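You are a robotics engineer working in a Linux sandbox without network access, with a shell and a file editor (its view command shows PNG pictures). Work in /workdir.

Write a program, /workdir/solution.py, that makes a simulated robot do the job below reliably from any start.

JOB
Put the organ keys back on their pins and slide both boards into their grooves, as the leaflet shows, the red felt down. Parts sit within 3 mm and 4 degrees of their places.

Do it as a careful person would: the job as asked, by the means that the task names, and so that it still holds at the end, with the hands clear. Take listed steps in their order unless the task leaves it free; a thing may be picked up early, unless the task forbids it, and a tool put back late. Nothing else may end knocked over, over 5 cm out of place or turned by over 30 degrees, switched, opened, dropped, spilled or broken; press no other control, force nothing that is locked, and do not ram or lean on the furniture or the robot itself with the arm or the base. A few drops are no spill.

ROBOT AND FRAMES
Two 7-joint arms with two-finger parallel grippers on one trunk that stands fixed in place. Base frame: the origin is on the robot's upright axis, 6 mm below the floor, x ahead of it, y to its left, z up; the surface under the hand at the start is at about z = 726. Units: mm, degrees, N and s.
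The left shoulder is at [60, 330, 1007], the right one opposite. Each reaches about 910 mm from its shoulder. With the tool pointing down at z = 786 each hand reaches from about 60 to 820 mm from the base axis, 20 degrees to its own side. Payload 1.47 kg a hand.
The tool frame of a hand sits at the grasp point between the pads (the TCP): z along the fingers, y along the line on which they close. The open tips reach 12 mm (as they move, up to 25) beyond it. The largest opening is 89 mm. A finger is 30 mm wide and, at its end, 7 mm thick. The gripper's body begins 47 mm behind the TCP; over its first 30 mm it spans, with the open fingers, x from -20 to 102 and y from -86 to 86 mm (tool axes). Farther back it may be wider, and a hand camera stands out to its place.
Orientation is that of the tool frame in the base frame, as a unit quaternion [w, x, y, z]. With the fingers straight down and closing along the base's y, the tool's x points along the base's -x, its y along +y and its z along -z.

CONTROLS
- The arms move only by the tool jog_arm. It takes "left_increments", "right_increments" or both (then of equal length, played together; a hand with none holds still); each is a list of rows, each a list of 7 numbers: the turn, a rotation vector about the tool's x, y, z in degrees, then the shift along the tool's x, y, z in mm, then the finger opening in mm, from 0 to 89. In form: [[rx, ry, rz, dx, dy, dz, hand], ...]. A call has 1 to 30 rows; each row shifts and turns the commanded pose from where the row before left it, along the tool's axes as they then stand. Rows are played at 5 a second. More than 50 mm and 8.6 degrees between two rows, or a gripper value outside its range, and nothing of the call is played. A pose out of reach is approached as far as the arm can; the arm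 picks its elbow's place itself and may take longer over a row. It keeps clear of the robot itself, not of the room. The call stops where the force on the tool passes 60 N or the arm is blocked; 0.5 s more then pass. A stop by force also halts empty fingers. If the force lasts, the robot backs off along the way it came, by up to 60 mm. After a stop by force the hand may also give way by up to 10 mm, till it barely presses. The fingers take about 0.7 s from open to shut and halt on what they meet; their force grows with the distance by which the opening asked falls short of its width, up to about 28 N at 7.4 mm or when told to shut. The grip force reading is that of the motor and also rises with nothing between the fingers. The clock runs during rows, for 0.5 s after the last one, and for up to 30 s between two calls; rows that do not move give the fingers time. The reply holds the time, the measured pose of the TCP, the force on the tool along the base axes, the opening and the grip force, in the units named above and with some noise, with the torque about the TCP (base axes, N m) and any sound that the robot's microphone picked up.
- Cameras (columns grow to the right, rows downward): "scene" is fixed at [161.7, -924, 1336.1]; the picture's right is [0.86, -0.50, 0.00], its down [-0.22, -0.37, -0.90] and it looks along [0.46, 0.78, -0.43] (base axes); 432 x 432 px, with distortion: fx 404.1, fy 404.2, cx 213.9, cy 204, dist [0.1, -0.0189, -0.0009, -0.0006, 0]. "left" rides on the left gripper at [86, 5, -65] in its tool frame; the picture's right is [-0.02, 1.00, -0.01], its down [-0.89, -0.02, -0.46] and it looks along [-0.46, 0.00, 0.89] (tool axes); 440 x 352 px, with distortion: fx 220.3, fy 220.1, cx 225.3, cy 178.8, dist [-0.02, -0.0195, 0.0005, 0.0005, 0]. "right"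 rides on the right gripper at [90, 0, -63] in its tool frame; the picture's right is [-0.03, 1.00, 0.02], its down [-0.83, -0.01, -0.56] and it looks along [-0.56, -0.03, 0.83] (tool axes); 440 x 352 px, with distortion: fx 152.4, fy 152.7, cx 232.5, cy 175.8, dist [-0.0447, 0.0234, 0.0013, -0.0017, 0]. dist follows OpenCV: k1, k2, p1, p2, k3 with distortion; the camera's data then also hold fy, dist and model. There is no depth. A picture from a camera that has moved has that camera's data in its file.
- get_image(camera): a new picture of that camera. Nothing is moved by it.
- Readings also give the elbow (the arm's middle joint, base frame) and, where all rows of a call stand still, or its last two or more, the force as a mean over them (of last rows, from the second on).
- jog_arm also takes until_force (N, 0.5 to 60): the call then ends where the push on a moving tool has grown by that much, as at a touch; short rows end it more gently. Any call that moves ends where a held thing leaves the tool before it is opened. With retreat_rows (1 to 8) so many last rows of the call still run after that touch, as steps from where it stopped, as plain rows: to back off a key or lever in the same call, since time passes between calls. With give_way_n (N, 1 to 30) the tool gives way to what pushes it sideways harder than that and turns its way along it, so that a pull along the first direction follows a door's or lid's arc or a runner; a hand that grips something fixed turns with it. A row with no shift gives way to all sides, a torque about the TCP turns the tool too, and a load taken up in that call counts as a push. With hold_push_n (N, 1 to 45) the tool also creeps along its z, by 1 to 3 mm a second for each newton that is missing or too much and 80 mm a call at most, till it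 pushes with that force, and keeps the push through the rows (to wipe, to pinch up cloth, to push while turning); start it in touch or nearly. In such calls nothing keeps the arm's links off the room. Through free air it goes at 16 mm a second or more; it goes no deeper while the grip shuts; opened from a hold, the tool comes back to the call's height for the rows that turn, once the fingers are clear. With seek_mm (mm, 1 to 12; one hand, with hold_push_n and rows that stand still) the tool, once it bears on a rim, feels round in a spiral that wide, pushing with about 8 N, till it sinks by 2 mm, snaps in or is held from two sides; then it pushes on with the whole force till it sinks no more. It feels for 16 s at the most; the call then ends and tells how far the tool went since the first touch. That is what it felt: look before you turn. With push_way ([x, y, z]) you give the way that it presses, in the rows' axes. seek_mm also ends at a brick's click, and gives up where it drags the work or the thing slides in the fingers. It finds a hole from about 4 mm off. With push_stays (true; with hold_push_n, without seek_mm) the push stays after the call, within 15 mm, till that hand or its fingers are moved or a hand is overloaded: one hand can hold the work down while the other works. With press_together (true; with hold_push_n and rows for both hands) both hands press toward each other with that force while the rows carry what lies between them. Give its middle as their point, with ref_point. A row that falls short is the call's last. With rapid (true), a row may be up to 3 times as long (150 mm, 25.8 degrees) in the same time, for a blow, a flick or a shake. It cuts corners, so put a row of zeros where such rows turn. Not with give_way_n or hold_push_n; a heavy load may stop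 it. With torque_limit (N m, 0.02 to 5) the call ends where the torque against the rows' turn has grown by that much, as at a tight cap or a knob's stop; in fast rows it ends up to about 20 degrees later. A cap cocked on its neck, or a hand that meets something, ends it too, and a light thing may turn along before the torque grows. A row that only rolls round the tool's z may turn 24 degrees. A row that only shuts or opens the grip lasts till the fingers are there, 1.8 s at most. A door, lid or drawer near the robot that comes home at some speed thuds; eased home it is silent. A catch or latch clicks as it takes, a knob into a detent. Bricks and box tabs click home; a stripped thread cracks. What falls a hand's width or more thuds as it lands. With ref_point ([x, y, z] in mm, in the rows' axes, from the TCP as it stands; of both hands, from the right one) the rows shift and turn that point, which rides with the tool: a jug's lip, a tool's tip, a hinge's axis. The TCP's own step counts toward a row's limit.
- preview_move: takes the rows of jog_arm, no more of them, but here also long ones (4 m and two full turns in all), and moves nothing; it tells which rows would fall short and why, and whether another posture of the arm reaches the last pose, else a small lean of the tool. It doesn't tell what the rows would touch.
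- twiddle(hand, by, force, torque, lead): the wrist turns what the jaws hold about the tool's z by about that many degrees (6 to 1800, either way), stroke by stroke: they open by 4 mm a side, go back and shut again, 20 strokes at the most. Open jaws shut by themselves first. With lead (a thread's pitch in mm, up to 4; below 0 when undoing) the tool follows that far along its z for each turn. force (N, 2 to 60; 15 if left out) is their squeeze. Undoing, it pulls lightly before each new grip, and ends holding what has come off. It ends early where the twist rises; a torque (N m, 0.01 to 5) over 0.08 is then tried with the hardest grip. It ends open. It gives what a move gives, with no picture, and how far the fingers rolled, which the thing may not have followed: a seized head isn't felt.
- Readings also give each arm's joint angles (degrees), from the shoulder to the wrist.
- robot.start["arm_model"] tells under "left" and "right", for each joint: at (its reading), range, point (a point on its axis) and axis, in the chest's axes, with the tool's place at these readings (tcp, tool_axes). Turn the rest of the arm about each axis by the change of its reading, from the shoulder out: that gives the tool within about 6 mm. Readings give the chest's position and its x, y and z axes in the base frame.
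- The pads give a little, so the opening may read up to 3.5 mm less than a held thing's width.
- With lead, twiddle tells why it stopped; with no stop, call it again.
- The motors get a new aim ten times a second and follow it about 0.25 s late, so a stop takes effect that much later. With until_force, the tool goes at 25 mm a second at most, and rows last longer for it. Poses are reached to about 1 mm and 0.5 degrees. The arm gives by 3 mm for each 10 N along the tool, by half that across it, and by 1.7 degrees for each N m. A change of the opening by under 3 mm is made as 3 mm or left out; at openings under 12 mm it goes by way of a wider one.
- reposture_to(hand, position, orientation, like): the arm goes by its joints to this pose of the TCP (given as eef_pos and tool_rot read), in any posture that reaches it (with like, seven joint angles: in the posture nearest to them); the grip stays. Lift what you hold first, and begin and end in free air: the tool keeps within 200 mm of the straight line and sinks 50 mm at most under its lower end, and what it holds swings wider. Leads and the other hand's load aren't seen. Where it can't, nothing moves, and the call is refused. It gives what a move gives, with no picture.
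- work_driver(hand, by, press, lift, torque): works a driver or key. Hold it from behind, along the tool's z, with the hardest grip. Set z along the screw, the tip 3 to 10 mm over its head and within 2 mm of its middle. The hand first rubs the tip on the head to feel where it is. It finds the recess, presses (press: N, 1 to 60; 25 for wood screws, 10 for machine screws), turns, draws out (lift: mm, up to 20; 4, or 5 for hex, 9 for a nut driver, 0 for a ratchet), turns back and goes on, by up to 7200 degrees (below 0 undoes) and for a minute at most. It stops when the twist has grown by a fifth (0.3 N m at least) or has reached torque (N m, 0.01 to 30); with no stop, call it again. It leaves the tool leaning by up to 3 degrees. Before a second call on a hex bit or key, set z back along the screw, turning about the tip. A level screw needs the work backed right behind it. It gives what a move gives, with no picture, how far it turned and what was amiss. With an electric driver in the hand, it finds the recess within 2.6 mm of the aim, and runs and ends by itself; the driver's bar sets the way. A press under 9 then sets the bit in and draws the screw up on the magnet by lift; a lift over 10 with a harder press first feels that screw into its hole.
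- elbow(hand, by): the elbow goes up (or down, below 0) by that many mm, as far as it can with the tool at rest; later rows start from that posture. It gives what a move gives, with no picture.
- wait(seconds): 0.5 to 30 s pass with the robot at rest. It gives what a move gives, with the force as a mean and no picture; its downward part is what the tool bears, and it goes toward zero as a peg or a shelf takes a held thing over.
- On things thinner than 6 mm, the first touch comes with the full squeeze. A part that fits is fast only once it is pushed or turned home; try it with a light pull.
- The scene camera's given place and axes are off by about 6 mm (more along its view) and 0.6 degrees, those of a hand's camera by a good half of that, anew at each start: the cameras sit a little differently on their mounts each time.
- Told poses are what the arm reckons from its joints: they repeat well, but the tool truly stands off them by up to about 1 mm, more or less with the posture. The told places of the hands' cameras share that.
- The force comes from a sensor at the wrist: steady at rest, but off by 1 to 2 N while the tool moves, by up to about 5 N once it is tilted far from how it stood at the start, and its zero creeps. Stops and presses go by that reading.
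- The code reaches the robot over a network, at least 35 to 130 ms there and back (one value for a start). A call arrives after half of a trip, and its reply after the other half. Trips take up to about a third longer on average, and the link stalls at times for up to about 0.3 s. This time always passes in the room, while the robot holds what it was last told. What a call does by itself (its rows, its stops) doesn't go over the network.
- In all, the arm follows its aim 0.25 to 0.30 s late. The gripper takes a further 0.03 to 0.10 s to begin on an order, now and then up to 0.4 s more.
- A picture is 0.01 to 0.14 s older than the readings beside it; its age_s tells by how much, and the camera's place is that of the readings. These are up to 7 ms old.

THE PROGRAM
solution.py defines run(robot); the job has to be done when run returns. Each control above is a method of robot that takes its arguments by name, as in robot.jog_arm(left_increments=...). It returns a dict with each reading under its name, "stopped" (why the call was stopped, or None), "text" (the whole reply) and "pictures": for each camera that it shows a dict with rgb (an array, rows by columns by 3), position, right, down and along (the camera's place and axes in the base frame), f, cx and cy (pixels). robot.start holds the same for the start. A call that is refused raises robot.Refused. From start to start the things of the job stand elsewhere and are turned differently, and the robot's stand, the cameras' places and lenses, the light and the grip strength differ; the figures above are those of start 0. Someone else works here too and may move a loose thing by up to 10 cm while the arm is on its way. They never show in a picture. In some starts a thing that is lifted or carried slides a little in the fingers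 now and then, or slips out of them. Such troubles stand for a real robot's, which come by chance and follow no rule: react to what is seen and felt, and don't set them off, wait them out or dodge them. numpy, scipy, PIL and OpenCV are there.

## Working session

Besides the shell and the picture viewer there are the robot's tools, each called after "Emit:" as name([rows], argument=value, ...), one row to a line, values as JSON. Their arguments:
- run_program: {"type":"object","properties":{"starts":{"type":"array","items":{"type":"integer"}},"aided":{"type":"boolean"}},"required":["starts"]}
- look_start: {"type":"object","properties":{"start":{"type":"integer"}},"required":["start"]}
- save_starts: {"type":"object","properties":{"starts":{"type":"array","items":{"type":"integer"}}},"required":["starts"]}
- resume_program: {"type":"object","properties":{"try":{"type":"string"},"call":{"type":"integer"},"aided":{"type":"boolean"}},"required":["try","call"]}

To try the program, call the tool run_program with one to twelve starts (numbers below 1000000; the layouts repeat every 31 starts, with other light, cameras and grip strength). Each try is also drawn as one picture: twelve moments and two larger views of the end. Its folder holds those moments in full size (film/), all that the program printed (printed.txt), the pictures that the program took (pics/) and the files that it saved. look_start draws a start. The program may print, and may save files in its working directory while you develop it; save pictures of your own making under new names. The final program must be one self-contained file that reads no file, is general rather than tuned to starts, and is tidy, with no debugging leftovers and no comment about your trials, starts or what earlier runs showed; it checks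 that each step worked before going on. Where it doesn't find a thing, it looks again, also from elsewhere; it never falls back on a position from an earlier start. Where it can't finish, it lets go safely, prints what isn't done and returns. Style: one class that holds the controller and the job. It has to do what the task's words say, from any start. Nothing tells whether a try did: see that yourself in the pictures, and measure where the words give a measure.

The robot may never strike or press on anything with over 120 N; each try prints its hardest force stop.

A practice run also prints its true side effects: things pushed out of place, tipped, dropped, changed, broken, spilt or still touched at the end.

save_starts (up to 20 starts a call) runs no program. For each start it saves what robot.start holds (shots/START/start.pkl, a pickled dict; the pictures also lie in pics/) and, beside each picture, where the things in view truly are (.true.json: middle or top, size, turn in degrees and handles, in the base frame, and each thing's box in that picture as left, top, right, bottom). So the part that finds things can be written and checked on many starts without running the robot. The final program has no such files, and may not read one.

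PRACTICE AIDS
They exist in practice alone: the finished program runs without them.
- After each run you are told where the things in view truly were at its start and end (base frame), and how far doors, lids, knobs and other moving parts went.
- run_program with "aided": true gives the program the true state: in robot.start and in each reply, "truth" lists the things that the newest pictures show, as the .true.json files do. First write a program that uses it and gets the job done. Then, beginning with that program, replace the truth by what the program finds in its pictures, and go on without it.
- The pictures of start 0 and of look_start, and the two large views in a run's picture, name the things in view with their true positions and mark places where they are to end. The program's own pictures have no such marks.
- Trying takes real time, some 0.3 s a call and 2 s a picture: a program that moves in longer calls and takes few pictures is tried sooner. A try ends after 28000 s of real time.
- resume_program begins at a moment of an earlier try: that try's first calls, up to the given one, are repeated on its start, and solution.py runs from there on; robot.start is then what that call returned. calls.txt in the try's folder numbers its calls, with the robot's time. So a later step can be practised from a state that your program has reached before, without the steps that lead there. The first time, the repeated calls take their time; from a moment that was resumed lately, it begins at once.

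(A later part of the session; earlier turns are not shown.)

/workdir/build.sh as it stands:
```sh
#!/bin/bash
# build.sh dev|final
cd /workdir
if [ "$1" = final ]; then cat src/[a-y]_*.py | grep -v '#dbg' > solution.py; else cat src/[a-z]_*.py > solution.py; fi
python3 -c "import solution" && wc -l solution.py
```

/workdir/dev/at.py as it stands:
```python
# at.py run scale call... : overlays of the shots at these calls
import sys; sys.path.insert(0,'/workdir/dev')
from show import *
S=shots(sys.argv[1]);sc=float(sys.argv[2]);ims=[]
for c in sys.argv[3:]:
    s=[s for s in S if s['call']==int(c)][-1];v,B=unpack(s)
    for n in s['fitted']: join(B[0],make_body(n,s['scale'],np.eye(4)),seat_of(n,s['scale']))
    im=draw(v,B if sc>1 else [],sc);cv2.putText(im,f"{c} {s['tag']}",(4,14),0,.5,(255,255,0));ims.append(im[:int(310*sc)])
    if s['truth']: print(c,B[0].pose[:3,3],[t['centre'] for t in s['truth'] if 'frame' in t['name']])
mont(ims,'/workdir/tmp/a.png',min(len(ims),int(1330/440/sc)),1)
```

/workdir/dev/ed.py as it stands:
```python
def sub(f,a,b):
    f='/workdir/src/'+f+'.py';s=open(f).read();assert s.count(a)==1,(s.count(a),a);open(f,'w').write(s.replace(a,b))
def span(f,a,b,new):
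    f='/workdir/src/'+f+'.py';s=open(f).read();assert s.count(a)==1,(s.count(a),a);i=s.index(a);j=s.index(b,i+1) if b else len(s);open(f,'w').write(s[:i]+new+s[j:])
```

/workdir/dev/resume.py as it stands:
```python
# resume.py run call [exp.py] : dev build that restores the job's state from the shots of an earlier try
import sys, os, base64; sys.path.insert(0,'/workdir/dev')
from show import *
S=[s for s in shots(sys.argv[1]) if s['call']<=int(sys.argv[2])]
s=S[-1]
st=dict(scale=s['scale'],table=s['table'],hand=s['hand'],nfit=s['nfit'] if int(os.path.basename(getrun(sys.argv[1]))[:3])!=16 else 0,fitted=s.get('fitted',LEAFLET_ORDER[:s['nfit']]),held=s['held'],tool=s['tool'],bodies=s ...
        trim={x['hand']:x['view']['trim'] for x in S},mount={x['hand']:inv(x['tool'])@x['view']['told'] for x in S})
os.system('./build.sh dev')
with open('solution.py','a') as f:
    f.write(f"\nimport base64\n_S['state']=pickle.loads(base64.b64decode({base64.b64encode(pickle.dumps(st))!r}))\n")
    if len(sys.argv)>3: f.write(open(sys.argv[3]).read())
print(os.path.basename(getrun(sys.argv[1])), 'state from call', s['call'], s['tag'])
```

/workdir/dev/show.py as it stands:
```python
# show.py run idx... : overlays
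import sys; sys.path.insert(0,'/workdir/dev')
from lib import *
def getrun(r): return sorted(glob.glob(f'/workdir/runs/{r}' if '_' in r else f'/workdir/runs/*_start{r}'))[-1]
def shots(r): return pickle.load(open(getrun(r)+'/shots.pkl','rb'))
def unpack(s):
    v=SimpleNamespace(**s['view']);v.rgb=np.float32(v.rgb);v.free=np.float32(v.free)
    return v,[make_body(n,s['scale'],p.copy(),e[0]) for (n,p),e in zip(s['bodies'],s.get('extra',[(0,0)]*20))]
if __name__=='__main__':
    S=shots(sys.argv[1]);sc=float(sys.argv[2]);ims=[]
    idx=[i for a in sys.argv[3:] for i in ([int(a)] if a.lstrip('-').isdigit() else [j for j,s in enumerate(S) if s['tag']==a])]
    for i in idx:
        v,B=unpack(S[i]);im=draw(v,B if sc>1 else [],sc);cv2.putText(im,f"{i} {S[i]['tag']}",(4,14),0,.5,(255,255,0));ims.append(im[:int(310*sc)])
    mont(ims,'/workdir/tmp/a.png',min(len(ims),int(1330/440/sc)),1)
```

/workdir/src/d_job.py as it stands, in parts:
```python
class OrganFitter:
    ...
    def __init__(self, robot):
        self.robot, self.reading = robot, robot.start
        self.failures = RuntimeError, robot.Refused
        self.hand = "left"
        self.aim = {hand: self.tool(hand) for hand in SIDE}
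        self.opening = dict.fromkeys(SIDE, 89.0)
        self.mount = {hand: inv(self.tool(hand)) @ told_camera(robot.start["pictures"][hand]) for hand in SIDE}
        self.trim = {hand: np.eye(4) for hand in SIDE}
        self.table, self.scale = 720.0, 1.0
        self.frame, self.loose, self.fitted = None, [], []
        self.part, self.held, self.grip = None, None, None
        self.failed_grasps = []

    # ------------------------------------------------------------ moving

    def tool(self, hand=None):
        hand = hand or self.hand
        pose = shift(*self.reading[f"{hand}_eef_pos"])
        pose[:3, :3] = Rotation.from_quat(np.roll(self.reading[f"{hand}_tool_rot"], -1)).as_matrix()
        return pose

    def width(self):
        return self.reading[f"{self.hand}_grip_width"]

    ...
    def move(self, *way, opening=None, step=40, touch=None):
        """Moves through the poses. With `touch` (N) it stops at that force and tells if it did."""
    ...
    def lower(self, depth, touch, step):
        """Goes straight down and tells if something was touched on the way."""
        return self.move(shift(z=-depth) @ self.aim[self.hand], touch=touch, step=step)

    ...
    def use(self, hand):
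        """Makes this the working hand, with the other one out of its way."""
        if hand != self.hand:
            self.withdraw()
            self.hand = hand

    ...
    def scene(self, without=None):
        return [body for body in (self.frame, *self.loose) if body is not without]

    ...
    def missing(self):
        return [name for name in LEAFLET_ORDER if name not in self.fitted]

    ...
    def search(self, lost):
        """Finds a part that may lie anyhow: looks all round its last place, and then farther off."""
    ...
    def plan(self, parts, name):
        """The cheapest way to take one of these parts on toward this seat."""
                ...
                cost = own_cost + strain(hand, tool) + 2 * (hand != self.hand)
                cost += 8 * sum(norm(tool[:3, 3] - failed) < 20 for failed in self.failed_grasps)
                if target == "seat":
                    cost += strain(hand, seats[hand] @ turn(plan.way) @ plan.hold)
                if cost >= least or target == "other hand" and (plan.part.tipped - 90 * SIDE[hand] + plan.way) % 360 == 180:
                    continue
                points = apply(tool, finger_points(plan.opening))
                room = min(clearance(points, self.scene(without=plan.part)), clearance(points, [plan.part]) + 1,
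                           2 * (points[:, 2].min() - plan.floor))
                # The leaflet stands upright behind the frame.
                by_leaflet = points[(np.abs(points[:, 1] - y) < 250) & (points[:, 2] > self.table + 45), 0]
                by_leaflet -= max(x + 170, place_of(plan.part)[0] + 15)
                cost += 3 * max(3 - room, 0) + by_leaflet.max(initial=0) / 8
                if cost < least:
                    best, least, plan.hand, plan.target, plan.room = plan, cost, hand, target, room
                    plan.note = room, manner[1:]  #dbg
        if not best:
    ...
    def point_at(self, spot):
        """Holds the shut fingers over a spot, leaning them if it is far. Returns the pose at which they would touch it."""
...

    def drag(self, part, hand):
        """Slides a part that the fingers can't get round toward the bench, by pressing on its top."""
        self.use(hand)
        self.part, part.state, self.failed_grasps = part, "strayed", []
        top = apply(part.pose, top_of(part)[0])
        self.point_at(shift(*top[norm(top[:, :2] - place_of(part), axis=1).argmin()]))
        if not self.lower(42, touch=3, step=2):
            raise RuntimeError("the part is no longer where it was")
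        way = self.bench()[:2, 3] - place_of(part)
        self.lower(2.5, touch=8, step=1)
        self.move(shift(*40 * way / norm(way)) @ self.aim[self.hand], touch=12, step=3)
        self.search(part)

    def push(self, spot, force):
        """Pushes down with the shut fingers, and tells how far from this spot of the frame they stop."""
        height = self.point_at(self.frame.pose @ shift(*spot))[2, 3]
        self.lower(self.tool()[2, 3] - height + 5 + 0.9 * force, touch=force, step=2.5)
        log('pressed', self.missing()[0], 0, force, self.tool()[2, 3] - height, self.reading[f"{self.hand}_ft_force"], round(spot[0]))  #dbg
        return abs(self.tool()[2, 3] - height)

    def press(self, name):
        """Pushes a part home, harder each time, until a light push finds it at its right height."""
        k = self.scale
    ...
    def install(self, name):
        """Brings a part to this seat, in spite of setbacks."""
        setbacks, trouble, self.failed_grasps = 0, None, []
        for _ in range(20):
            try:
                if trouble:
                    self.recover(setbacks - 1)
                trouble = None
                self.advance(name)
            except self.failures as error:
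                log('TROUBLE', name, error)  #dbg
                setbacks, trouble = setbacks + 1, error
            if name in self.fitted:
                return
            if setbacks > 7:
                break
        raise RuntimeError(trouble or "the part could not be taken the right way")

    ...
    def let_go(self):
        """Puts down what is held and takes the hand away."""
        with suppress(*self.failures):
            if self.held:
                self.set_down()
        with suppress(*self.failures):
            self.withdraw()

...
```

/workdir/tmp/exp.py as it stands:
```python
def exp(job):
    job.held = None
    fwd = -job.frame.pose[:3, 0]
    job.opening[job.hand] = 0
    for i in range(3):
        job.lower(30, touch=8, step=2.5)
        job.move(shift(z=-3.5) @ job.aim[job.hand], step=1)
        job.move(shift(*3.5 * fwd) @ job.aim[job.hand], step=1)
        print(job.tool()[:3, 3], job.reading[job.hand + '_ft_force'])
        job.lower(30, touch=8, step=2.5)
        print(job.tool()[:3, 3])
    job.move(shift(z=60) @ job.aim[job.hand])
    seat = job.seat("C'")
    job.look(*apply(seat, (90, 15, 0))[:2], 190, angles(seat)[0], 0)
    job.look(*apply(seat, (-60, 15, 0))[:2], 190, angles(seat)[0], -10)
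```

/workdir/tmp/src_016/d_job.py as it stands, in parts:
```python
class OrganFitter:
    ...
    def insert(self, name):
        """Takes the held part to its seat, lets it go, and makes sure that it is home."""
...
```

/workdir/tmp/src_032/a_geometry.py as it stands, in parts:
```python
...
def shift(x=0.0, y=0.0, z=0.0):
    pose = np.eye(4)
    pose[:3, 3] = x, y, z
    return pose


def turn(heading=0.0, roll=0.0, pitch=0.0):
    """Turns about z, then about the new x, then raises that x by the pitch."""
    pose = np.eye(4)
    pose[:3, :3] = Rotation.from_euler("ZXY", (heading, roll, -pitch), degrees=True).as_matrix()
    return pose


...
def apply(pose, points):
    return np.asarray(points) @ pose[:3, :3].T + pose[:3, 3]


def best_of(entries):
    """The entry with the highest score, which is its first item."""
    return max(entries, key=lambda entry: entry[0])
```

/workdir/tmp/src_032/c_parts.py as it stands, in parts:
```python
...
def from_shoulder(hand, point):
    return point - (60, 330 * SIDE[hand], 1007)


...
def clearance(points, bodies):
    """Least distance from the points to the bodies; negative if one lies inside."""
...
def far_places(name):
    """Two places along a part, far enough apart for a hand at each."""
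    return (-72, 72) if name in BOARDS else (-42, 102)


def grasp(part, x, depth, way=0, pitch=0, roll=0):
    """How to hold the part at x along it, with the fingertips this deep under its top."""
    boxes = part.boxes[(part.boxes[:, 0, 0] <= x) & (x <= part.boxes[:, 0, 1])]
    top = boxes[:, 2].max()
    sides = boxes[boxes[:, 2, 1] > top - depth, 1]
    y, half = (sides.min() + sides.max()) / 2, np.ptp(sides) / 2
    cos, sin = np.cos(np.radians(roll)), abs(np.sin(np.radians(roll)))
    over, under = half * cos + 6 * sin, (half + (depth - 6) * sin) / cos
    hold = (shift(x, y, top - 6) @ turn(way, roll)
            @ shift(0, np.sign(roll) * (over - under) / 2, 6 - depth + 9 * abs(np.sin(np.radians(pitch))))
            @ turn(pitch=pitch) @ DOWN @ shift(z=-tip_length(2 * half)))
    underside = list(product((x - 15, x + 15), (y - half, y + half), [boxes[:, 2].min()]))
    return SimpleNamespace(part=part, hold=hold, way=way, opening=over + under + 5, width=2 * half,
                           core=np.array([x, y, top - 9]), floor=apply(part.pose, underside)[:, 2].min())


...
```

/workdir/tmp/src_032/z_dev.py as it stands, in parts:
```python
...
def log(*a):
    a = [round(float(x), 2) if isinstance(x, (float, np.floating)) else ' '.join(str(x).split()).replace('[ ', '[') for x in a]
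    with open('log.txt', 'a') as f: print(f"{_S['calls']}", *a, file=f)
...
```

```bash
cd /workdir && cat > P <<'EOF'
#!/usr/bin/env python3
# P run : pushes on the end keys
import sys,glob
for d in sorted(glob.glob(f'/workdir/runs/{sys.argv[1]}_start*')):
    out=[];last=None
    for l in open(d+'/log.txt',errors='ignore'):
        w=l.split()
        if w[1]=='pressed' and (w[2] in("C","C'") or w[4]!='8' or abs(float(w[5]))>1.5):
            out.append((f' {w[2]}: ' if w[2]!=last else '')+f"{'f'*(w[-1]=='-4')}{w[4]}={float(w[5]):.1f}");last=w[2]
        if w[1]=='TROUBLE' and 'home' in l: out.append('FAIL')
    print(d.split('/')[-1],*out)
EOF
chmod +x P; ./P 035; W=150 ./m 032_start75 227 330 | grep -a -v 'frame fit' | grep -a -e plan -e guess -e TOUCH -e 'w 0' | head -40
```

```text
035_start37  C': 8=20.7 16=20.8 8=20.8 28=20.1 8=20.3 44=0.8 f16=0.8 8=1.0 f8=0.9  C: 8=19.9 16=16.0 8=16.3 28=-0.3 f16=-0.3 8=-0.2 f8=-0.3
035_start45  C': 8=21.0 16=21.1 8=21.1 28=20.6 8=20.7 44=1.2 f16=0.9 8=1.2 f8=0.7  C: 8=1.4 f8=0.6
035_start49  C': 8=21.1 16=21.4 8=21.2 28=17.2 8=17.3 44=0.1 f16=-0.0 8=0.0 f8=-0.3  C: 8=0.2 f8=0.2
035_start73  C': 8=20.4 16=20.6 8=20.7 28=18.0 8=18.2 44=0.6 f16=-0.2 8=0.5 f8=-0.2  C: 8=0.5 f8=0.1
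227 DROPPED at row 0
227 mv r [393 -55 777 75 0 0] err [474 -225 72 -157 29 0] w 0 F[0 0 0] the held thing left the tool
246 guess F# 0.54 270 [905.25 -299.94 734.82] [-82.41 17.7 -0.1 ]
246 plan A# right strayed 270 -> bench cost 53.87 room -7.37 [39.53 7. 0. 0. 22. ] 24.42
247 mv r [885 -304 822 90 -30 0 ] err [0 0 0 0 0 0] w 0 F[0 0 0]
248 mv r [885 -304 794 90 -30 0 ] err [0 0 0 0 0 0] w 0 F[0 0 0]
249 mv r [885 -304 752 90 -29 0] err [0 0 8 0 0 0] w 0 F[0 0 0] TOUCH
250 mv r [885 -304 758 90 -29 0] err [0 0 2 0 0 0] w 0 F[-1 0 2]
251 mv r [850 -285 760 90 -29 0] err [-1 0 0 0 0 0] w 0 F[0 0 0]
252 mv r [849 -285 853 90 -29 0] err [0 0 0 0 0 0] w 0 F[0 0 0]
262 guess F# 0.59 270 [904.86 -299.5 734.11] [-81.98 13.76 -0.63]
262 plan A# right strayed 270 -> bench cost 51.34 room -6.16 [39.53 7. 0. 0. 22. ] 24.42
263 mv r [885 -303 822 90 -30 0 ] err [0 0 0 0 0 0 ] w 0 F[0 0 0]
264 mv r [885 -303 794 90 -30 0 ] err [0 0 0 0 0 0] w 0 F[0 0 0]
265 mv r [885 -304 752 90 -29 0] err [0 0 8 0 0 0] w 0 F[0 0 0] TOUCH
266 mv r [885 -304 758 90 -29 0] err [0 0 2 0 0 0] w 0 F[-1 0 2]
267 mv r [850 -285 760 90 -29 0] err [-1 0 0 0 0 0 ] w 0 F[0 0 0]
268 mv r [849 -285 853 90 -29 0] err [0 0 0 0 0 0] w 0 F[0 0 0]
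278 guess F# 0.59 270 [903.98 -298.63 734.09] [-81.85 14. -0.79]
278 plan A# right strayed 270 -> bench cost 51.4 room -6.24 [39.53 7. 0. 0. 22. ] 24.42
279 mv r [884 -303 822 90 -30 0 ] err [0 0 0 0 0 0] w 0 F[0 0 0]
280 mv r [884 -303 794 90 -30 0 ] err [0 0 0 0 0 0] w 0 F[0 0 0]
281 mv r [884 -303 752 90 -29 0] err [0 0 8 0 0 0] w 0 F[0 0 0] TOUCH
282 mv r [884 -304 758 90 -29 0] err [0 0 2 0 0 0] w 0 F[-1 0 2]
283 mv r [849 -284 760 89 -29 0] err [-1 0 0 0 0 0] w 0 F[0 0 0]
284 mv r [848 -284 853 90 -29 0] err [-1 0 0 0 0 0] w 0 F[0 0 0]
294 guess F# 0.55 270 [903.96 -297.41 733.96] [-81.68 16.36 -1.11]
294 plan A# right strayed 270 -> bench cost 52.94 room -6.96 [39.53 7. 0. 0. 22. ] 24.42
295 mv r [884 -302 822 90 -30 0 ] err [0 0 0 0 0 0] w 0 F[0 0 0]
296 mv r [884 -302 794 90 -30 0 ] err [0 0 0 0 0 0] w 0 F[0 0 0]
297 mv r [884 -302 751 90 -29 0] err [0 0 9 0 0 0] w 0 F[0 0 0] TOUCH
298 mv r [883 -302 758 89 -29 0] err [0 0 2 0 0 0] w 0 F[-1 0 2]
299 mv r [848 -283 759 90 -29 0] err [0 0 0 0 0 0] w 0 F[0 0 0]
300 mv r [848 -284 853 90 -29 0] err [0 0 0 0 0 0] w 0 F[0 0 0]
310 guess F# 0.57 270 [903.47 -296.72 734.03] [-81.51 14.31 -0.7 ]
310 plan A# right strayed 270 -> bench cost 51.55 room -6.33 [39.53 7. 0. 0. 22. ] 24.42
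311 mv r [883 -301 822 90 -30 0 ] err [0 0 0 0 0 0] w 0 F[0 0 0]
312 mv r [883 -301 794 90 -30 0 ] err [0 0 0 0 0 0] w 0 F[0 0 0]
313 mv r [883 -301 752 90 -30 0] err [0 0 8 0 0 0] w 0 F[0 0 0] TOUCH
314 mv r [884 -301 758 90 -30 0] err [0 0 2 0 0 0] w 0 F[-1 0 2]
```

```bash
cd /workdir; cat > tmp/e3.py <<'EOF'
def exp(job):
    if job.held and job.width() < 5:
        job.held.state = 'strayed'; job.loose.append(job.held); job.held = None
    try: job.install(job.missing()[0])
    finally: job.let_go()
EOF
python3 dev/at.py 032_start75 1.5 242 244 ; python3 dev/resume.py 032_start73 849 tmp/e3.py; grep -a -e guess -e TROUBLE runs/032_start75/log.txt | awk '$1>400' | cut -c1-100
```

```text
242 [686.27 -29.58 718.85] [[687.0, -31.0, 758.0]]
244 [686.27 -29.58 718.85] [[687.0, -31.0, 758.0]]
1419 solution.py
032_start73 state from call 849 after
406 guess F# 0.59 270 [900.65 -283.78 734.25] [-79.09 14.61 -0.31]
422 guess F# 0.56 270 [898.65 -279.65 734.2 ] [-78.55 13.52 -0.11]
438 guess F# 0.58 270 [897.64 -275.39 734.12] [-78.13 12.43 -0.47]
454 guess F# 0.59 270 [894.94 -269.2 734.06] [-77.17 2.42 0.7 ]
470 guess F# 0.63 270 [858.58 -252.6 731.29] [-77.6 -1.39 -0.73]
477 TROUBLE A# the fingers did not close on the part
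496 guess F# 0.57 270 [868.18 -249.84 731.36] [-76.23 1.4 -0.19]
512 guess F# 0.59 270 [848.77 -243.6 730.62] [-77.59 -1.22 -0.76]
519 TROUBLE A# the fingers did not close on the part
538 guess F# 0.59 270 [862.16 -241.32 731.38] [-76.46 4.4 -0.35]
554 guess F# 0.57 270 [858.67 -241.53 731.39] [-77.91 2.17 -0.36]
570 guess F# 0.6 270 [856.41 -241.5 731.2 ] [-78.38 -0.25 -0.46]
```

View /workdir/tmp/a.png

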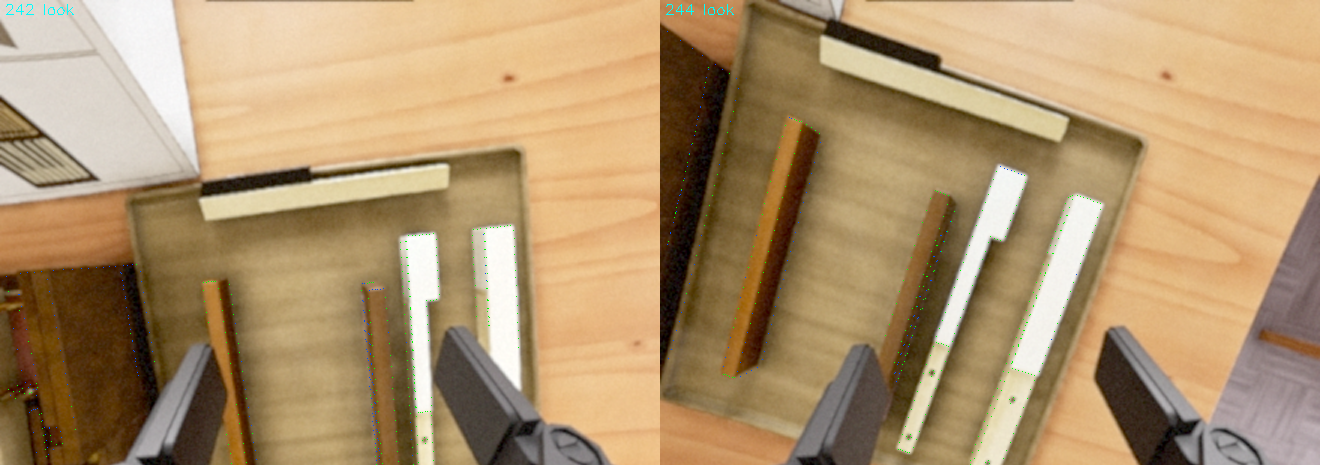

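Emit:
resume_program(try="032_start73", call=849, aided=true)

```text
start 73: the program ran to its end; ended at 2092 s after 62 calls; force stops 0; side effects: none; picture: runs/036_start73/film.png
truly, at the start (base frame, mm): key frame middle [640.0, 43.0, 756.0], turned -101.0 degrees; white organ key middle [769.0, 395.0, 734.0], turned 72.0 degrees; black organ key middle [661.0, -132.0, 740.0], turned 95.0 degrees; white organ key middle [736.0, 289.0, 734.0], turned 70.0 degrees; black organ key middle [676.0, -189.0, 740.0], turned -84.0 degrees; white organ key middle [671.0, -340.0, 734.0], turned -85.0 degrees; white organ key middle [700.0, 198.0, 734.0], turned 70.0 degrees; black organ key middle [813.0, -254.0, 740.0], turned -175.0 degrees; white organ key middle [776.0, 434.0, 734.0], turned 71.0 degrees; black organ key middle [679.0, -254.0, 740.0], turned 97.0 degrees; white organ key middle [715.0, 257.0, 734.0], turned 71.0 degrees; black organ key middle [876.0, 255.0, 740.0], turned 156.0 degrees; white organ key middle [756.0, 344.0, 734.0], turned 67.0 degrees; white organ key middle [676.0, -387.0, 734.0], turned -84.0 degrees; low front board middle [684.0, -218.0, 736.0], turned 5.0 degrees; felted stop board middle [680.0, -296.0, 743.0], turned 6.0 degrees
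truly, at the end (base frame, mm): key frame middle [640.0, 43.0, 756.0], turned -100.0 degrees; white organ key middle [648.0, 54.0, 758.0], turned -101.0 degrees; black organ key middle [680.0, 80.0, 764.0], turned -101.0 degrees; white organ key middle [657.0, 99.0, 758.0], turned -101.0 degrees; black organ key middle [685.0, 109.0, 764.0], turned -101.0 degrees; white organ key middle [653.0, 76.0, 758.0], turned -101.0 degrees; white organ key middle [661.0, 122.0, 758.0], turned -100.0 degrees; black organ key middle [667.0, 14.0, 764.0], turned -101.0 degrees; white organ key middle [644.0, 30.0, 758.0], turned -100.0 degrees; black organ key middle [673.0, 40.0, 764.0], turned -100.0 degrees; white organ key middle [639.0, 8.0, 758.0], turned -101.0 degrees; black organ key middle [664.0, -12.0, 764.0], turned -101.0 degrees; white organ key middle [636.0, -16.0, 758.0], turned -101.0 degrees; white organ key middle [632.0, -39.0, 759.0], turned -100.0 degrees; low front board middle [684.0, -218.0, 736.0], turned 5.0 degrees; felted stop board middle [680.0, -296.0, 743.0], turned 6.0 degrees
```

```bash
cd /workdir && ./P 036
```

```text
036_start73  C': 8=8.6 f8=2.4 16=7.0 f16=2.3 8=7.0 f8=2.2 28=4.4 f16=1.5 8=4.5 f8=1.5 44=0.9 f16=-0.0 8=0.7 f8=0.1
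```

```bash
cd /workdir; W=130 ./m 032_start75 470 477; W=130 ./m 032_start75 512 519;  W=130 ./m 032_start75 538 544; python3 dev/at.py 032_start75 1.5 472 514
```

```text
470 guess F# 0.63 270 [858.58 -252.6 731.29] [-77.6 -1.39 -0.73]
470 plan A# right strayed 270 -> bench cost 37.06 room -0.48 [39.53 7. 0. 0. 22. ] 24.42
471 mv r [829 -265 796 -77 20 0] err [0 0 0 0 0 0] w 40 F[0 0 0]
472 pick fit 0.49 [-0.27 -0.94 -0.07] [0.02 0. 0.01]
473 mv r [833 -264 784 -77 20 0] err [0 0 0 0 0 0] w 24 F[0 0 0]
474 mv r [833 -264 784 -77 20 0] err [0 0 0 0 0 0] w 24 F[0 0 0]
475 mv r [844 -261 754 -77 20 0] err [0 0 0 0 0 0] w 24 F[0 0 2]
476 mv r [844 -261 755 -77 20 0] err [0 0 3 0 0 0] w 0 F[0 0 1] stopped in row 1 (right hand): the held 
477 mv r [844 -261 758 -77 20 0 ] err [0 0 0 0 0 0] w 0 F[0 0 0]
477 TROUBLE A# the fingers did not close on the part

512 guess F# 0.59 270 [848.77 -243.6 730.62] [-77.59 -1.22 -0.76]
512 plan A# right strayed 270 -> bench cost 36.29 room -0.63 [39.53 7. 0. 0. 22. ] 24.42
513 mv r [819 -256 795 -77 20 0] err [0 -1 0 0 0 0] w 40 F[0 0 0]
514 pick fit 0.51 [0. -0.83 -0.09] [-0.05 0.01 0.02]
515 mv r [823 -255 783 -77 20 0] err [0 0 0 0 0 0] w 24 F[0 0 0]
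516 mv r [823 -255 783 -77 20 0] err [0 0 0 0 0 0] w 24 F[0 0 0]
517 mv r [834 -252 754 -77 20 0] err [0 0 0 0 0 0] w 24 F[0 -1 2]
518 mv r [834 -252 754 -77 20 0] err [0 0 3 0 0 0] w 0 F[0 -1 1] stopped in row 1 (right hand): the held thi
519 mv r [835 -252 758 -77 21 0] err [0 0 0 0 0 0 ] w 0 F[0 0 0]
519 TROUBLE A# the fingers did not close on the part

538 guess F# 0.59 270 [862.16 -241.32 731.38] [-76.46 4.4 -0.35]
538 plan A# right strayed 270 -> bench cost 44.93 room -3.18 [69.53 7. 0. 0. 22. ] 24.42
539 mv r [847 -246 822 90 -20 0 ] err [0 0 0 0 0 0 ] w 0 F[0 0 0]
540 mv r [847 -246 794 90 -20 0 ] err [0 0 0 0 0 0] w 0 F[0 0 0]
541 mv r [847 -246 752 89 -19 0] err [0 0 9 0 0 0] w 0 F[0 0 0] TOUCH
542 mv r [848 -246 759 89 -19 0] err [0 0 2 0 0 0] w 0 F[1 0 3]
543 mv r [812 -229 760 89 -19 0] err [0 0 -1 0 0 0] w 0 F[0 0 0]
544 mv r [812 -229 853 89 -19 0] err [0 0 0 0 0 0 ] w 0 F[0 0 0]

472 [686.27 -29.58 718.85] [[687.0, -31.0, 758.0]]
514 [686.59 -30.16 718.85] [[687.0, -31.0, 758.0]]
```

View /workdir/tmp/a.png

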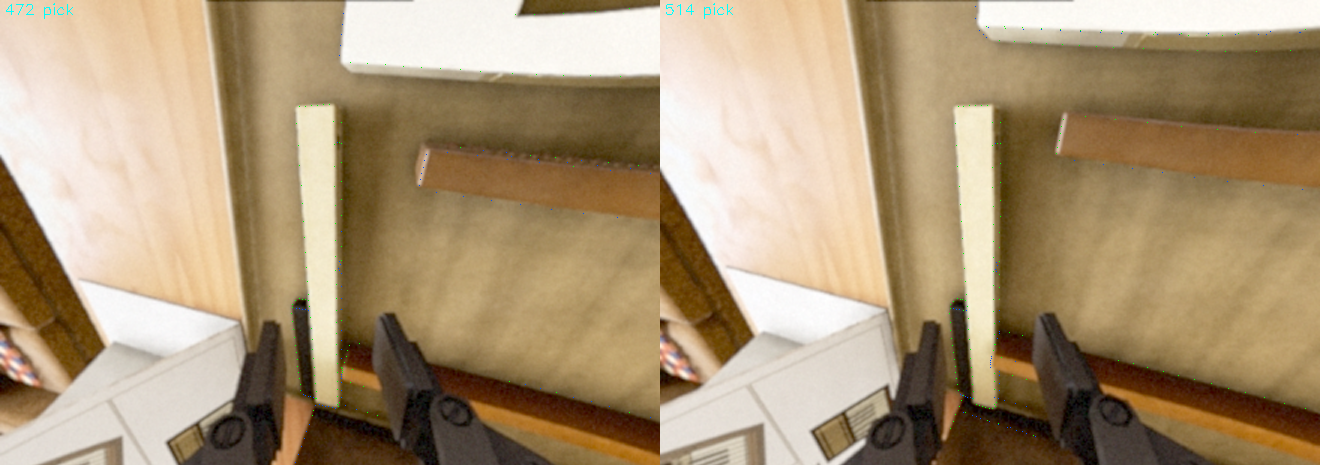

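```bash
cd /workdir && cat > tmp/p.py <<'EOF'
import sys; sys.path.insert(0,'dev')
from ed import *
span('d_job','    def drag(self, part, hand):','    def push(self, spot, force):','''    def drag(self, part, hand):
        """Presses on one end of a part that the fingers can't get round, and slides it to a freer or nearer spot."""
        choices = []
        for x, heading in product(far_places(part.name), range(0, 360, 30)):
            spot, way = apply(part.pose, grasp(part, x, 7).core + (0, 0, 9)), apply(turn(heading), (36, 0, 0))
            end = apply(part.pose, part.points[np.abs(part.points[:, 0] - x) < 32])
            merit = np.mean([min(clearance(end + share * way, self.scene(without=part)), 15) for share in (0.5, 1)])
            merit -= max(norm(from_shoulder(hand, spot + way)[:2]) - 700, 0)
            choices.append((merit - 25 * sum(norm(spot + way - tried) < 25 for tried in self.drags), spot, way))
        _, spot, way = best_of(choices)
        log('drag', _, spot, way)  #dbg
        self.drags.append(spot + way)
        self.part, part.state, self.failed_grasps = part, "strayed", []
        self.use(hand)
        self.point_at(shift(*spot))
        if not self.lower(42, touch=3, step=2):
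            raise RuntimeError("the part is no longer where it was")
        pressing = shift(z=-4) @ self.tool()
        self.move(pressing, shift(*way) @ pressing, touch=18, step=3)
        self.search(part)

''')
sub('d_job',"        self.failed_grasps = []\n\n","        self.failed_grasps, self.drags = [], []\n\n")
sub('d_job',"setbacks, trouble, self.failed_grasps = 0, None, []","setbacks, trouble, self.failed_grasps, self.drags = 0, None, [], []")
sub('d_job',"""                           2 * (points[:, 2].min() - plan.floor))""","""                           2 * (points[:, 2].min() - plan.floor), 4 * (plan.catch - 4))""")
sub('c_parts',"""                           core=np.array([x, y, top - 9]), floor=apply(part.pose, underside)[:, 2].min())""","""                           core=np.array([x, y, top - 9]), catch=depth - half * sin / cos,
                           floor=apply(part.pose, underside)[:, 2].min())""")
sub('c_parts','''    """How to hold the part at x along it, with the fingertips this deep under its top."""''','''    """How to hold the part at x along it, with the fingertips this deep under its top.

    `hold` is the tool's pose in the part's axes, `core` the point between the pads,
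    `catch` the depth of the higher fingertip and `floor` the height of what the part lies on.
    """''')
EOF
python3 tmp/p.py; grep -a -h ' plan ' runs/028_*/log.txt runs/032_*/log.txt | python3 -c "
import sys,re,collections,numpy as np
c=collections.Counter()
for l in sys.stdin:
    m=[float(x) for x in re.search(r'\[(.*)\]',l)[1].split()]
    if abs(m[4])>0: w=l.replace(' board','').split(); c[(w[2] if '#' not in w[2] else 'blk') if len(w[2])>2 or '#' in w[2] else 'wht',w[4],int(w[5])%180,m[1],abs(m[4]))]+=1
print(sorted(c.items()))"; python3 dev/resume.py 032_start75 226 tmp/e3.py
```

```text
1432 solution.py
032_start75 state from call 220 pick  File "<string>", line 6
    if abs(m[4])>0: w=l.replace(' board','').split(); c[(w[2] if '#' not in w[2] else 'blk') if len(w[2])>2 or '#' in w[2] else 'wht',w[4],int(w[5])%180,m[1],abs(m[4]))]+=1
                                                                                                                                                                       ^
SyntaxError: closing parenthesis ')' does not match opening parenthesis '['
```

Emit:
resume_program(try="032_start75", call=230, aided=true)

```text
start 75: the program ran to its end; ended at 5189 s after 1642 calls; force stops 0; side effects: none; picture: runs/037_start75/film.png
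truly, at the start (base frame, mm): key frame middle [687.0, -31.0, 758.0], turned -84.0 degrees; white organ key middle [628.0, 358.0, 734.0], turned 85.0 degrees; black organ key middle [735.0, -193.0, 740.0], turned 93.0 degrees; white organ key middle [656.0, 251.0, 734.0], turned 94.0 degrees; black organ key middle [739.0, -313.0, 740.0], turned 97.0 degrees; white organ key middle [739.0, -390.0, 734.0], turned 95.0 degrees; white organ key middle [657.0, 160.0, 734.0], turned 82.0 degrees; black organ key middle [741.0, -279.0, 740.0], turned 96.0 degrees; white organ key middle [628.0, 403.0, 734.0], turned 86.0 degrees; black organ key middle [881.0, -305.0, 740.0], turned -173.0 degrees; white organ key middle [655.0, 212.0, 734.0], turned 95.0 degrees; black organ key middle [809.0, 275.0, 740.0], turned -7.0 degrees; white organ key middle [649.0, 300.0, 734.0], turned -79.0 degrees; white organ key middle [746.0, -454.0, 734.0], turned 96.0 degrees; low front board middle [721.0, -225.0, 737.0], turned 6.0 degrees; felted stop board middle [719.0, -351.0, 744.0], turned -174.0 degrees
truly, at the end (base frame, mm): key frame middle [687.0, -31.0, 758.0], turned -84.0 degrees; white organ key middle [628.0, 358.0, 734.0], turned 85.0 degrees; black organ key middle [721.0, -23.0, 766.0], turned -85.0 degrees; white organ key middle [656.0, 251.0, 734.0], turned 94.0 degrees; black organ key middle [715.0, 50.0, 766.0], turned -85.0 degrees; white organ key middle [385.0, -7.0, 728.0], turned -166.0 degrees; white organ key middle [648.0, 145.0, 734.0], turned 84.0 degrees; black organ key middle [718.0, 18.0, 766.0], turned -84.0 degrees; white organ key middle [628.0, 403.0, 734.0], turned 86.0 degrees; black organ key middle [906.0, -302.0, 735.0],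 turned -172.0 degrees; white organ key middle [655.0, 212.0, 734.0], turned 95.0 degrees; black organ key middle [723.0, -52.0, 766.0], turned -85.0 degrees; white organ key middle [649.0, 300.0, 734.0], turned -79.0 degrees; white organ key middle [746.0, -454.0, 734.0], turned 96.0 degrees; low front board middle [721.0, -225.0, 737.0], turned 6.0 degrees; felted stop board middle [719.0, -351.0, 744.0], turned -174.0 degrees
EXC
```

```bash
cd /workdir && grep -a -e guess -e TROUBLE -e drag -e plan runs/037_start75/log.txt | cut -c1-110
```

```text
0 plan A# right untouched 0 -> bench cost 22.48 room 2.01 [9.53 12. 0. 0. 30. ] 22.02
2 TROUBLE A# the part is no longer where it was
47 guess A# 0.15 0 [732.86 -34.12 758.57] [4.66 10.38 -0.43]
57 guess A# 0.22 180 [684.26 158.86 736.84] [-7.64 41.96 2.14]
67 guess A# 0.29 180 [623.94 296.94 734.62] [-169.93 -36.88 0.71]
79 guess A# 0.11 0 [723.9 -79.85 776.96] [5.03 -3.59 0.65]
89 guess A# 0.19 90 [627.94 156.1 737.95] [-7.66 27.59 4.35]
101 guess A# 0.31 180 [621.94 294.73 736.63] [11.14 33.44 3.24]
113 guess A# 0.19 180 [583.22 -278.17 737.06] [-82.9 44.56 -0.44]
129 guess A# 0.24 180 [676.39 145.15 737.07] [-8.33 -37.56 -1.38]
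141 guess A# 0.26 180 [727.32 -440.19 739.93] [6.56 -4.91 0.66]
157 guess A# 0.18 90 [627.25 210.04 738.62] [4.97 32.83 0.56]
169 guess A# 0.21 180 [561.45 -357.13 737.93] [-82.79 -47.73 -0.02]
169 plan A# left strayed 180 -> bench cost 21.01 room 2.73 [24.53 12. 0. 0. -30. ] 24.66
173 TROUBLE A# the part is no longer where it was
192 guess A# 0.22 90 [629.11 161.1 741.04] [170.14 50.81 -1.67]
202 guess A# 0.27 180 [678.03 145.07 737.37] [172.23 38.51 2.66]
216 guess A# 0.22 270 [630.11 168.58 743.01] [-5.99 24.03 4.19]
230 guess A# 0.18 270 [601.13 353.95 736.05] [174.76 -26.77 -1.08]
240 guess A# 0.21 180 [609.09 285.8 744.24] [10.71 33.61 -8.07]
254 guess A# 0.22 180 [679.1 158.14 735.73] [172.19 -36.15 0.65]
264 guess A# 0.2 180 [628.38 159.25 742.19] [-7.85 29.95 5.94]
276 guess A# 0.21 180 [705.61 -371.51 741.3 ] [-178.73 -14.54 4.49]
286 guess A# 0.19 180 [582.87 -271.46 738.21] [96.83 -44.17 0.95]
300 guess A# 0.22 270 [593.81 -364.5 737.7 ] [-81.32 49.5 1.24]
310 guess A# 0.21 180 [575.85 -356.26 732.89] [-82.51 -4.02 -1.06]
310 plan A# left strayed 180 -> bench cost 22.17 room 2.34 [24.53 12. 180. 0. 30. ] 24.66
314 TROUBLE A# the part is no longer where it was
333 guess A# 0.16 270 [675.35 298.67 736.41] [-169.76 -35.46 3.43]
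343 guess A# 0.26 270 [642.07 257.52 744.06] [4.75 24.55 1.09]
353 guess A# 0.16 270 [690.78 156.07 770.59] [163.26 -0.97 24.3 ]
363 guess A# 0.27 270 [673.14 150.2 739.2 ] [171.93 -33.31 -2.06]
377 guess A# 0.15 270 [617.37 216.06 782.77] [4.86 32.97 -0.53]
387 guess A# 0.19 270 [593.83 366.6 751.58] [-4.42 31.45 1.4 ]
397 guess A# 0.19 90 [633.71 201.78 736.75] [-0.78 -38.36 4.45]
409 guess A# 0.23 180 [711.95 -375.55 733.53] [-172.27 -15.44 -3.03]
423 guess A# 0.17 180 [553.22 -282.06 736.39] [97.58 42.23 0.37]
437 guess A# 0.2 180 [711.08 -368.97 742.98] [5.72 30.58 0.82]
447 guess A# 0.22 180 [575.99 -348.09 734.11] [97.21 -0.21 -0.35]
447 plan A# right strayed 270 -> bench cost 23.21 room 0.28 [-5.47 7. 180. 0. 0. ] 35.3
447 drag 2.2 [606.32 163.13 746.34] [-18. -31.18 0. ]
467 guess A# 0.39 270 [617.62 135.4 736. ] [173.98 21.13 -1.16]
477 guess A# 0.35 270 [673.58 130.35 736.84] [174.05 18.7 -1.27]
487 guess A# 0.29 180 [672.34 130.55 739.24] [-5.8 -43.71 -0.3 ]
501 guess A# 0.15 270 [617.3 215.99 782.59] [4.49 34.93 -0.75]
515 guess A# 0.26 90 [702.39 125.06 739.76] [-8.52 -32.21 2.57]
525 guess A# 0.2 270 [616.4 144.45 740.06] [-6.58 -46.77 1.15]
547 guess A# 0.2 0 [627.54 209.72 735.06] [-173.18 31.31 1.92]
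559 guess A# 0.08 0 [723.05 -80.4 777.19] [4.85 -3.25 0.96]
569 guess A# 0.19 180 [551.96 -276.23 738.18] [97.12 48.76 -0.12]
583 guess A# 0.19 270 [594.36 -362.53 735.76] [-84.64 42.19 -2.38]
593 guess A# 0.21 180 [583.68 -290.74 738.71] [97.59 -44.68 -0.31]
593 plan A# left strayed 270 -> bench cost 15.3 room 3.39 [9.53 12. 180. 0. 12. ] 37.83
597 TROUBLE A# the part is no longer where it was
620 guess A# 0.25 270 [651.83 347.28 738.47] [175.15 -26.23 -0.21]
630 guess A# 0.28 270 [635.61 245.55 738.7 ] [-175.57 -29.92 -0.37]
644 guess A# 0.14 180 [610.21 283.51 747.06] [11.8 29.44 -6. ]
658 guess A# 0.23 270 [619.88 139.34 738.55] [174.61 -29.74 -3.39]
668 guess A# 0.29 180 [660.67 132.15 739.79] [174.65 44.28 1.71]
678 guess A# 0.25 90 [617.12 140.26 737.65] [-5.35 27.85 -0.23]
688 guess A# 0.22 180 [598.87 409.22 758.42] [-3.81 32.91 1.62]
700 guess A# 0.2 180 [714.1 -388.88 734.75] [5.81 -29.23 1.83]
714 guess A# 0.17 180 [551.84 -276.43 737.09] [98.1 45.85 1.28]
728 guess A# 0.2 90 [594.71 -365.58 735.57] [97.51 -41.43 0.05]
738 guess A# 0.21 180 [583.83 -353.97 736.05] [-82.92 26.9 -0.24]
738 plan A# left strayed 180 -> bench cost 21.8 room 3.06 [9.53 12. 180. 0. 38. ] 26.81
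742 TROUBLE A# the part is no longer where it was
761 guess A# 0.18 90 [621.61 139.71 747.35] [-5.66 -22.3 1.22]
771 guess A# 0.23 270 [668.87 259.6 745.37] [4.62 28.05 0.42]
785 guess A# 0.18 180 [610.05 284.42 746.68] [11.13 32.12 -6.62]
799 guess A# 0.22 90 [674.34 134.99 738.61] [-5.58 28.64 1.6 ]
809 guess A# 0.25 180 [676.59 147.58 765.2 ] [173.94 23.75 22.35]
819 guess A# 0.24 90 [615.04 144.21 728.94] [173.97 36.02 -0.58]
829 guess A# 0.2 270 [607.04 152.6 742.43] [-5.82 -25.99 0.41]
841 guess A# 0.24 180 [720.24 -371.95 742.66] [6.81 6.67 2.13]
855 guess A# 0.2 180 [581.44 -267. 736.87] [97.56 -43.47 -0.48]
869 guess A# 0.19 180 [711.09 -369.55 742.5 ] [5.68 28.97 0.85]
879 guess A# 0.21 180 [586.78 -361.96 736.88] [97.29 -34.71 -0.3 ]
879 plan A# left strayed 180 -> bench cost 14.78 room 3.5 [24.53 12. 180. 12. 0. ] 18.06
883 TROUBLE A# the part is no longer where it was
902 guess A# 0.24 180 [624.1 135.86 740.63] [173.75 5.95 -1.87]
912 guess A# 0.26 90 [631.65 245.54 737.66] [4.61 31.37 1. ]
922 guess A# 0.34 180 [666.69 132.43 736.89] [174.98 35.86 3.21]
936 guess A# 0.28 180 [622.72 292.79 739.61] [11.41 32.71 6.24]
950 guess A# 0.27 90 [674.14 135. 739.52] [-5.09 32.91 2.25]
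960 guess A# 0.16 0 [619.46 139.68 735.01] [-6.3 -29.23 -1.33]
982 guess A# 0.18 90 [616.92 140.5 737.1 ] [-5.4 26.47 0.49]
994 guess A# 0.09 0 [727.95 -81.32 775.58] [6.8 0.02 -5.43]
1008 guess A# 0.16 180 [573.74 -277.44 732.08] [97.31 -20.12 -3.88]
1022 guess A# 0.21 270 [712.7 -395.2 742.91] [-174.58 -17.31 -0.34]
1032 guess A# 0.21 180 [575.95 -353.67 733.05] [-82.75 -2.34 -0.05]
1032 plan A# left strayed 180 -> bench cost 21.2 room 3.04 [39.53 12. 180. 0. 30. ] 24.66
1036 TROUBLE A# the part is no longer where it was
1055 guess A# 0.2 90 [624.97 287.85 737.4 ] [10.53 31.11 -0.87]
1065 guess A# 0.18 180 [640.27 128.65 746.34] [-5.89 -9.09 1.19]
1079 guess A# 0.15 180 [613.91 284. 747.71] [11.94 30.16 -3.82]
1093 guess A# 0.25 270 [620.22 140.92 737.56] [174.97 -32.3 -2.1 ]
1103 guess A# 0.29 180 [666.19 131.34 738.5 ] [174.09 41.69 0.12]
1113 guess A# 0.19 180 [618.42 147.73 743.36] [-3.12 46.58 5.1 ]
1123 guess A# 0.19 270 [616.08 145.26 739.46] [-6.16 -37.77 1.11]
1135 guess A# 0.29 90 [728.71 -384.49 730.19] [4.92 33.09 -0.03]
1149 guess A# 0.19 180 [673.81 -374.13 743.72] [5.5 7.51 0.99]
1163 guess A# 0.23 180 [717.53 -380.41 735.64] [5.49 0.64 1.13]
1173 guess A# 0.19 270 [569.89 -353.92 735.44] [96.48 48.8 -0.92]
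1173 plan A# right strayed 90 -> bench cost 19.36 room 0.38 [9.53 7. 0. 0. 0. ] 35.3
1173 drag 1.85 [653.08 -394.61 735.68] [18. -31.18 0. ]
1192 guess A# 0.35 90 [729.54 -420.72 735.25] [7.61 -24.72 0.43]
1202 guess A# 0.41 270 [729.79 -419.7 734.81] [-172.11 15.02 -0.76]
1212 guess A# 0.36 90 [729.59 -417.5 733.67] [8.19 11.71 0.64]
1226 guess A# 0.2 180 [561.6 -360.34 739.12] [-82.63 -46.43 -0.17]
1236 guess A# 0.18 180 [581.58 -266.2 736.32] [97.37 -39.07 -0.07]
1250 guess A# 0.34 180 [640.6 147.27 737.3 ] [-4.98 38.15 1.39]
1264 guess A# 0.26 180 [616.02 152.66 732.3 ] [-6.58 43.06 -4.5 ]
1276 guess A# 0.26 270 [642. 257.19 744.05] [4.64 23.5 1.43]
1290 guess A# 0.16 90 [604.62 256.86 725.66] [-176.24 0.02 -1.08]
1304 guess A# 0.23 90 [602.82 352.06 736.92] [-4.67 26.35 1.06]
1314 guess A# 0.2 180 [598.17 398.32 750.41] [-4.5 -13.28 0.15]
1314 plan A# right strayed 270 -> bench cost 37.54 room -5.25 [9.53 9.5 180. 0. 0. ] 35.3
1314 drag 3.55 [661.47 -421.08 738.48] [-31.18 -18. 0. ]
1331 guess A# 0.39 270 [706.07 -437.17 734.66] [-172.35 21.22 -0.91]
1341 guess A# 0.41 270 [705.66 -437.98 734.74] [-172.5 25.65 -1.17]
1341 plan A# right strayed 270 -> bench cost 35.68 room -5.16 [24.53 9.5 180. 0. 0. ] 35.3
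1341 drag -2.68 [637.26 -438.57 736.44] [0. 36. 0.]
1356 guess A# 0.37 90 [698.44 -390.85 735.69] [-173.26 -12.7 -0.78]
1366 guess A# 0.29 270 [701.37 -394.57 736.76] [6.31 -24.47 0.56]
1380 guess A# 0.21 180 [582.62 -349.21 734.89] [-82.72 3.92 -0.11]
1394 guess A# 0.29 90 [701.51 -393.76 738.45] [-173.67 35.31 -2.1 ]
1404 guess A# 0.19 180 [551.81 -271.29 736.45] [98.96 46.65 1.86]
1418 guess A# 0.26 180 [623.21 149.85 736.15] [-4.79 40.69 1.71]
1432 guess A# 0.24 180 [604.49 147.38 737.79] [-5.9 33.46 -10.71]
1444 guess A# 0.15 90 [680.9 223.01 744.4 ] [-173.53 -10.05 7.45]
1458 guess A# 0.17 180 [610.1 283.03 746.05] [12.19 26.91 -6.21]
1472 guess A# 0.26 180 [699.1 129.15 736.04] [-5.41 -33.8 -1.37]
1482 guess A# 0.17 270 [583.01 402.92 764.59] [-22.18 -35.11 25.66]
1482 plan A# right strayed 90 -> bench cost 13.7 room 3.04 [24.53 7. 180. 0. 0. ] 35.3
1506 guess A# 0.37 270 [379.32 -37.37 728.58] [104.8 24.86 0.56]
1516 guess A# 0.37 90 [380.25 -35.76 729.07] [-75.29 -12.94 -0.74]
1530 guess A# 0.3 180 [392.51 -47.07 736.79] [-75.55 -1.5 1.27]
1542 guess A# 0.25 90 [367.18 17.38 730.77] [-75.71 -8.98 -0.42]
1556 guess A# 0.19 90 [702.07 124.97 739.59] [-7.81 -30.51 2.02]
1568 guess A# 0.09 0 [728.56 -81.28 777.3 ] [6.65 -0.59 -2.14]
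1584 guess A# 0.25 180 [670.52 306.28 734.88] [-170.5 -42.22 2.76]
1596 guess A# 0.2 180 [562.51 -363.27 737.87] [-82.96 -45.97 0.19]
1612 guess A# 0.19 180 [597.8 398.01 751.72] [-4.33 -12.76 -0.19]
1624 guess A# 0.21 90 [594.12 -363.34 737.3 ] [97.15 -46.53 0.33]
1636 guess A# 0.25 180 [668.13 131.45 740.16] [175.41 43.57 3.7 ]
1636 plan A# left benched 90 -> other hand cost 4.23 room 3.5 [-42. 9.5 0. 0. 0. ] 35.3
1638 TROUBLE A# the part is no longer where it was
```

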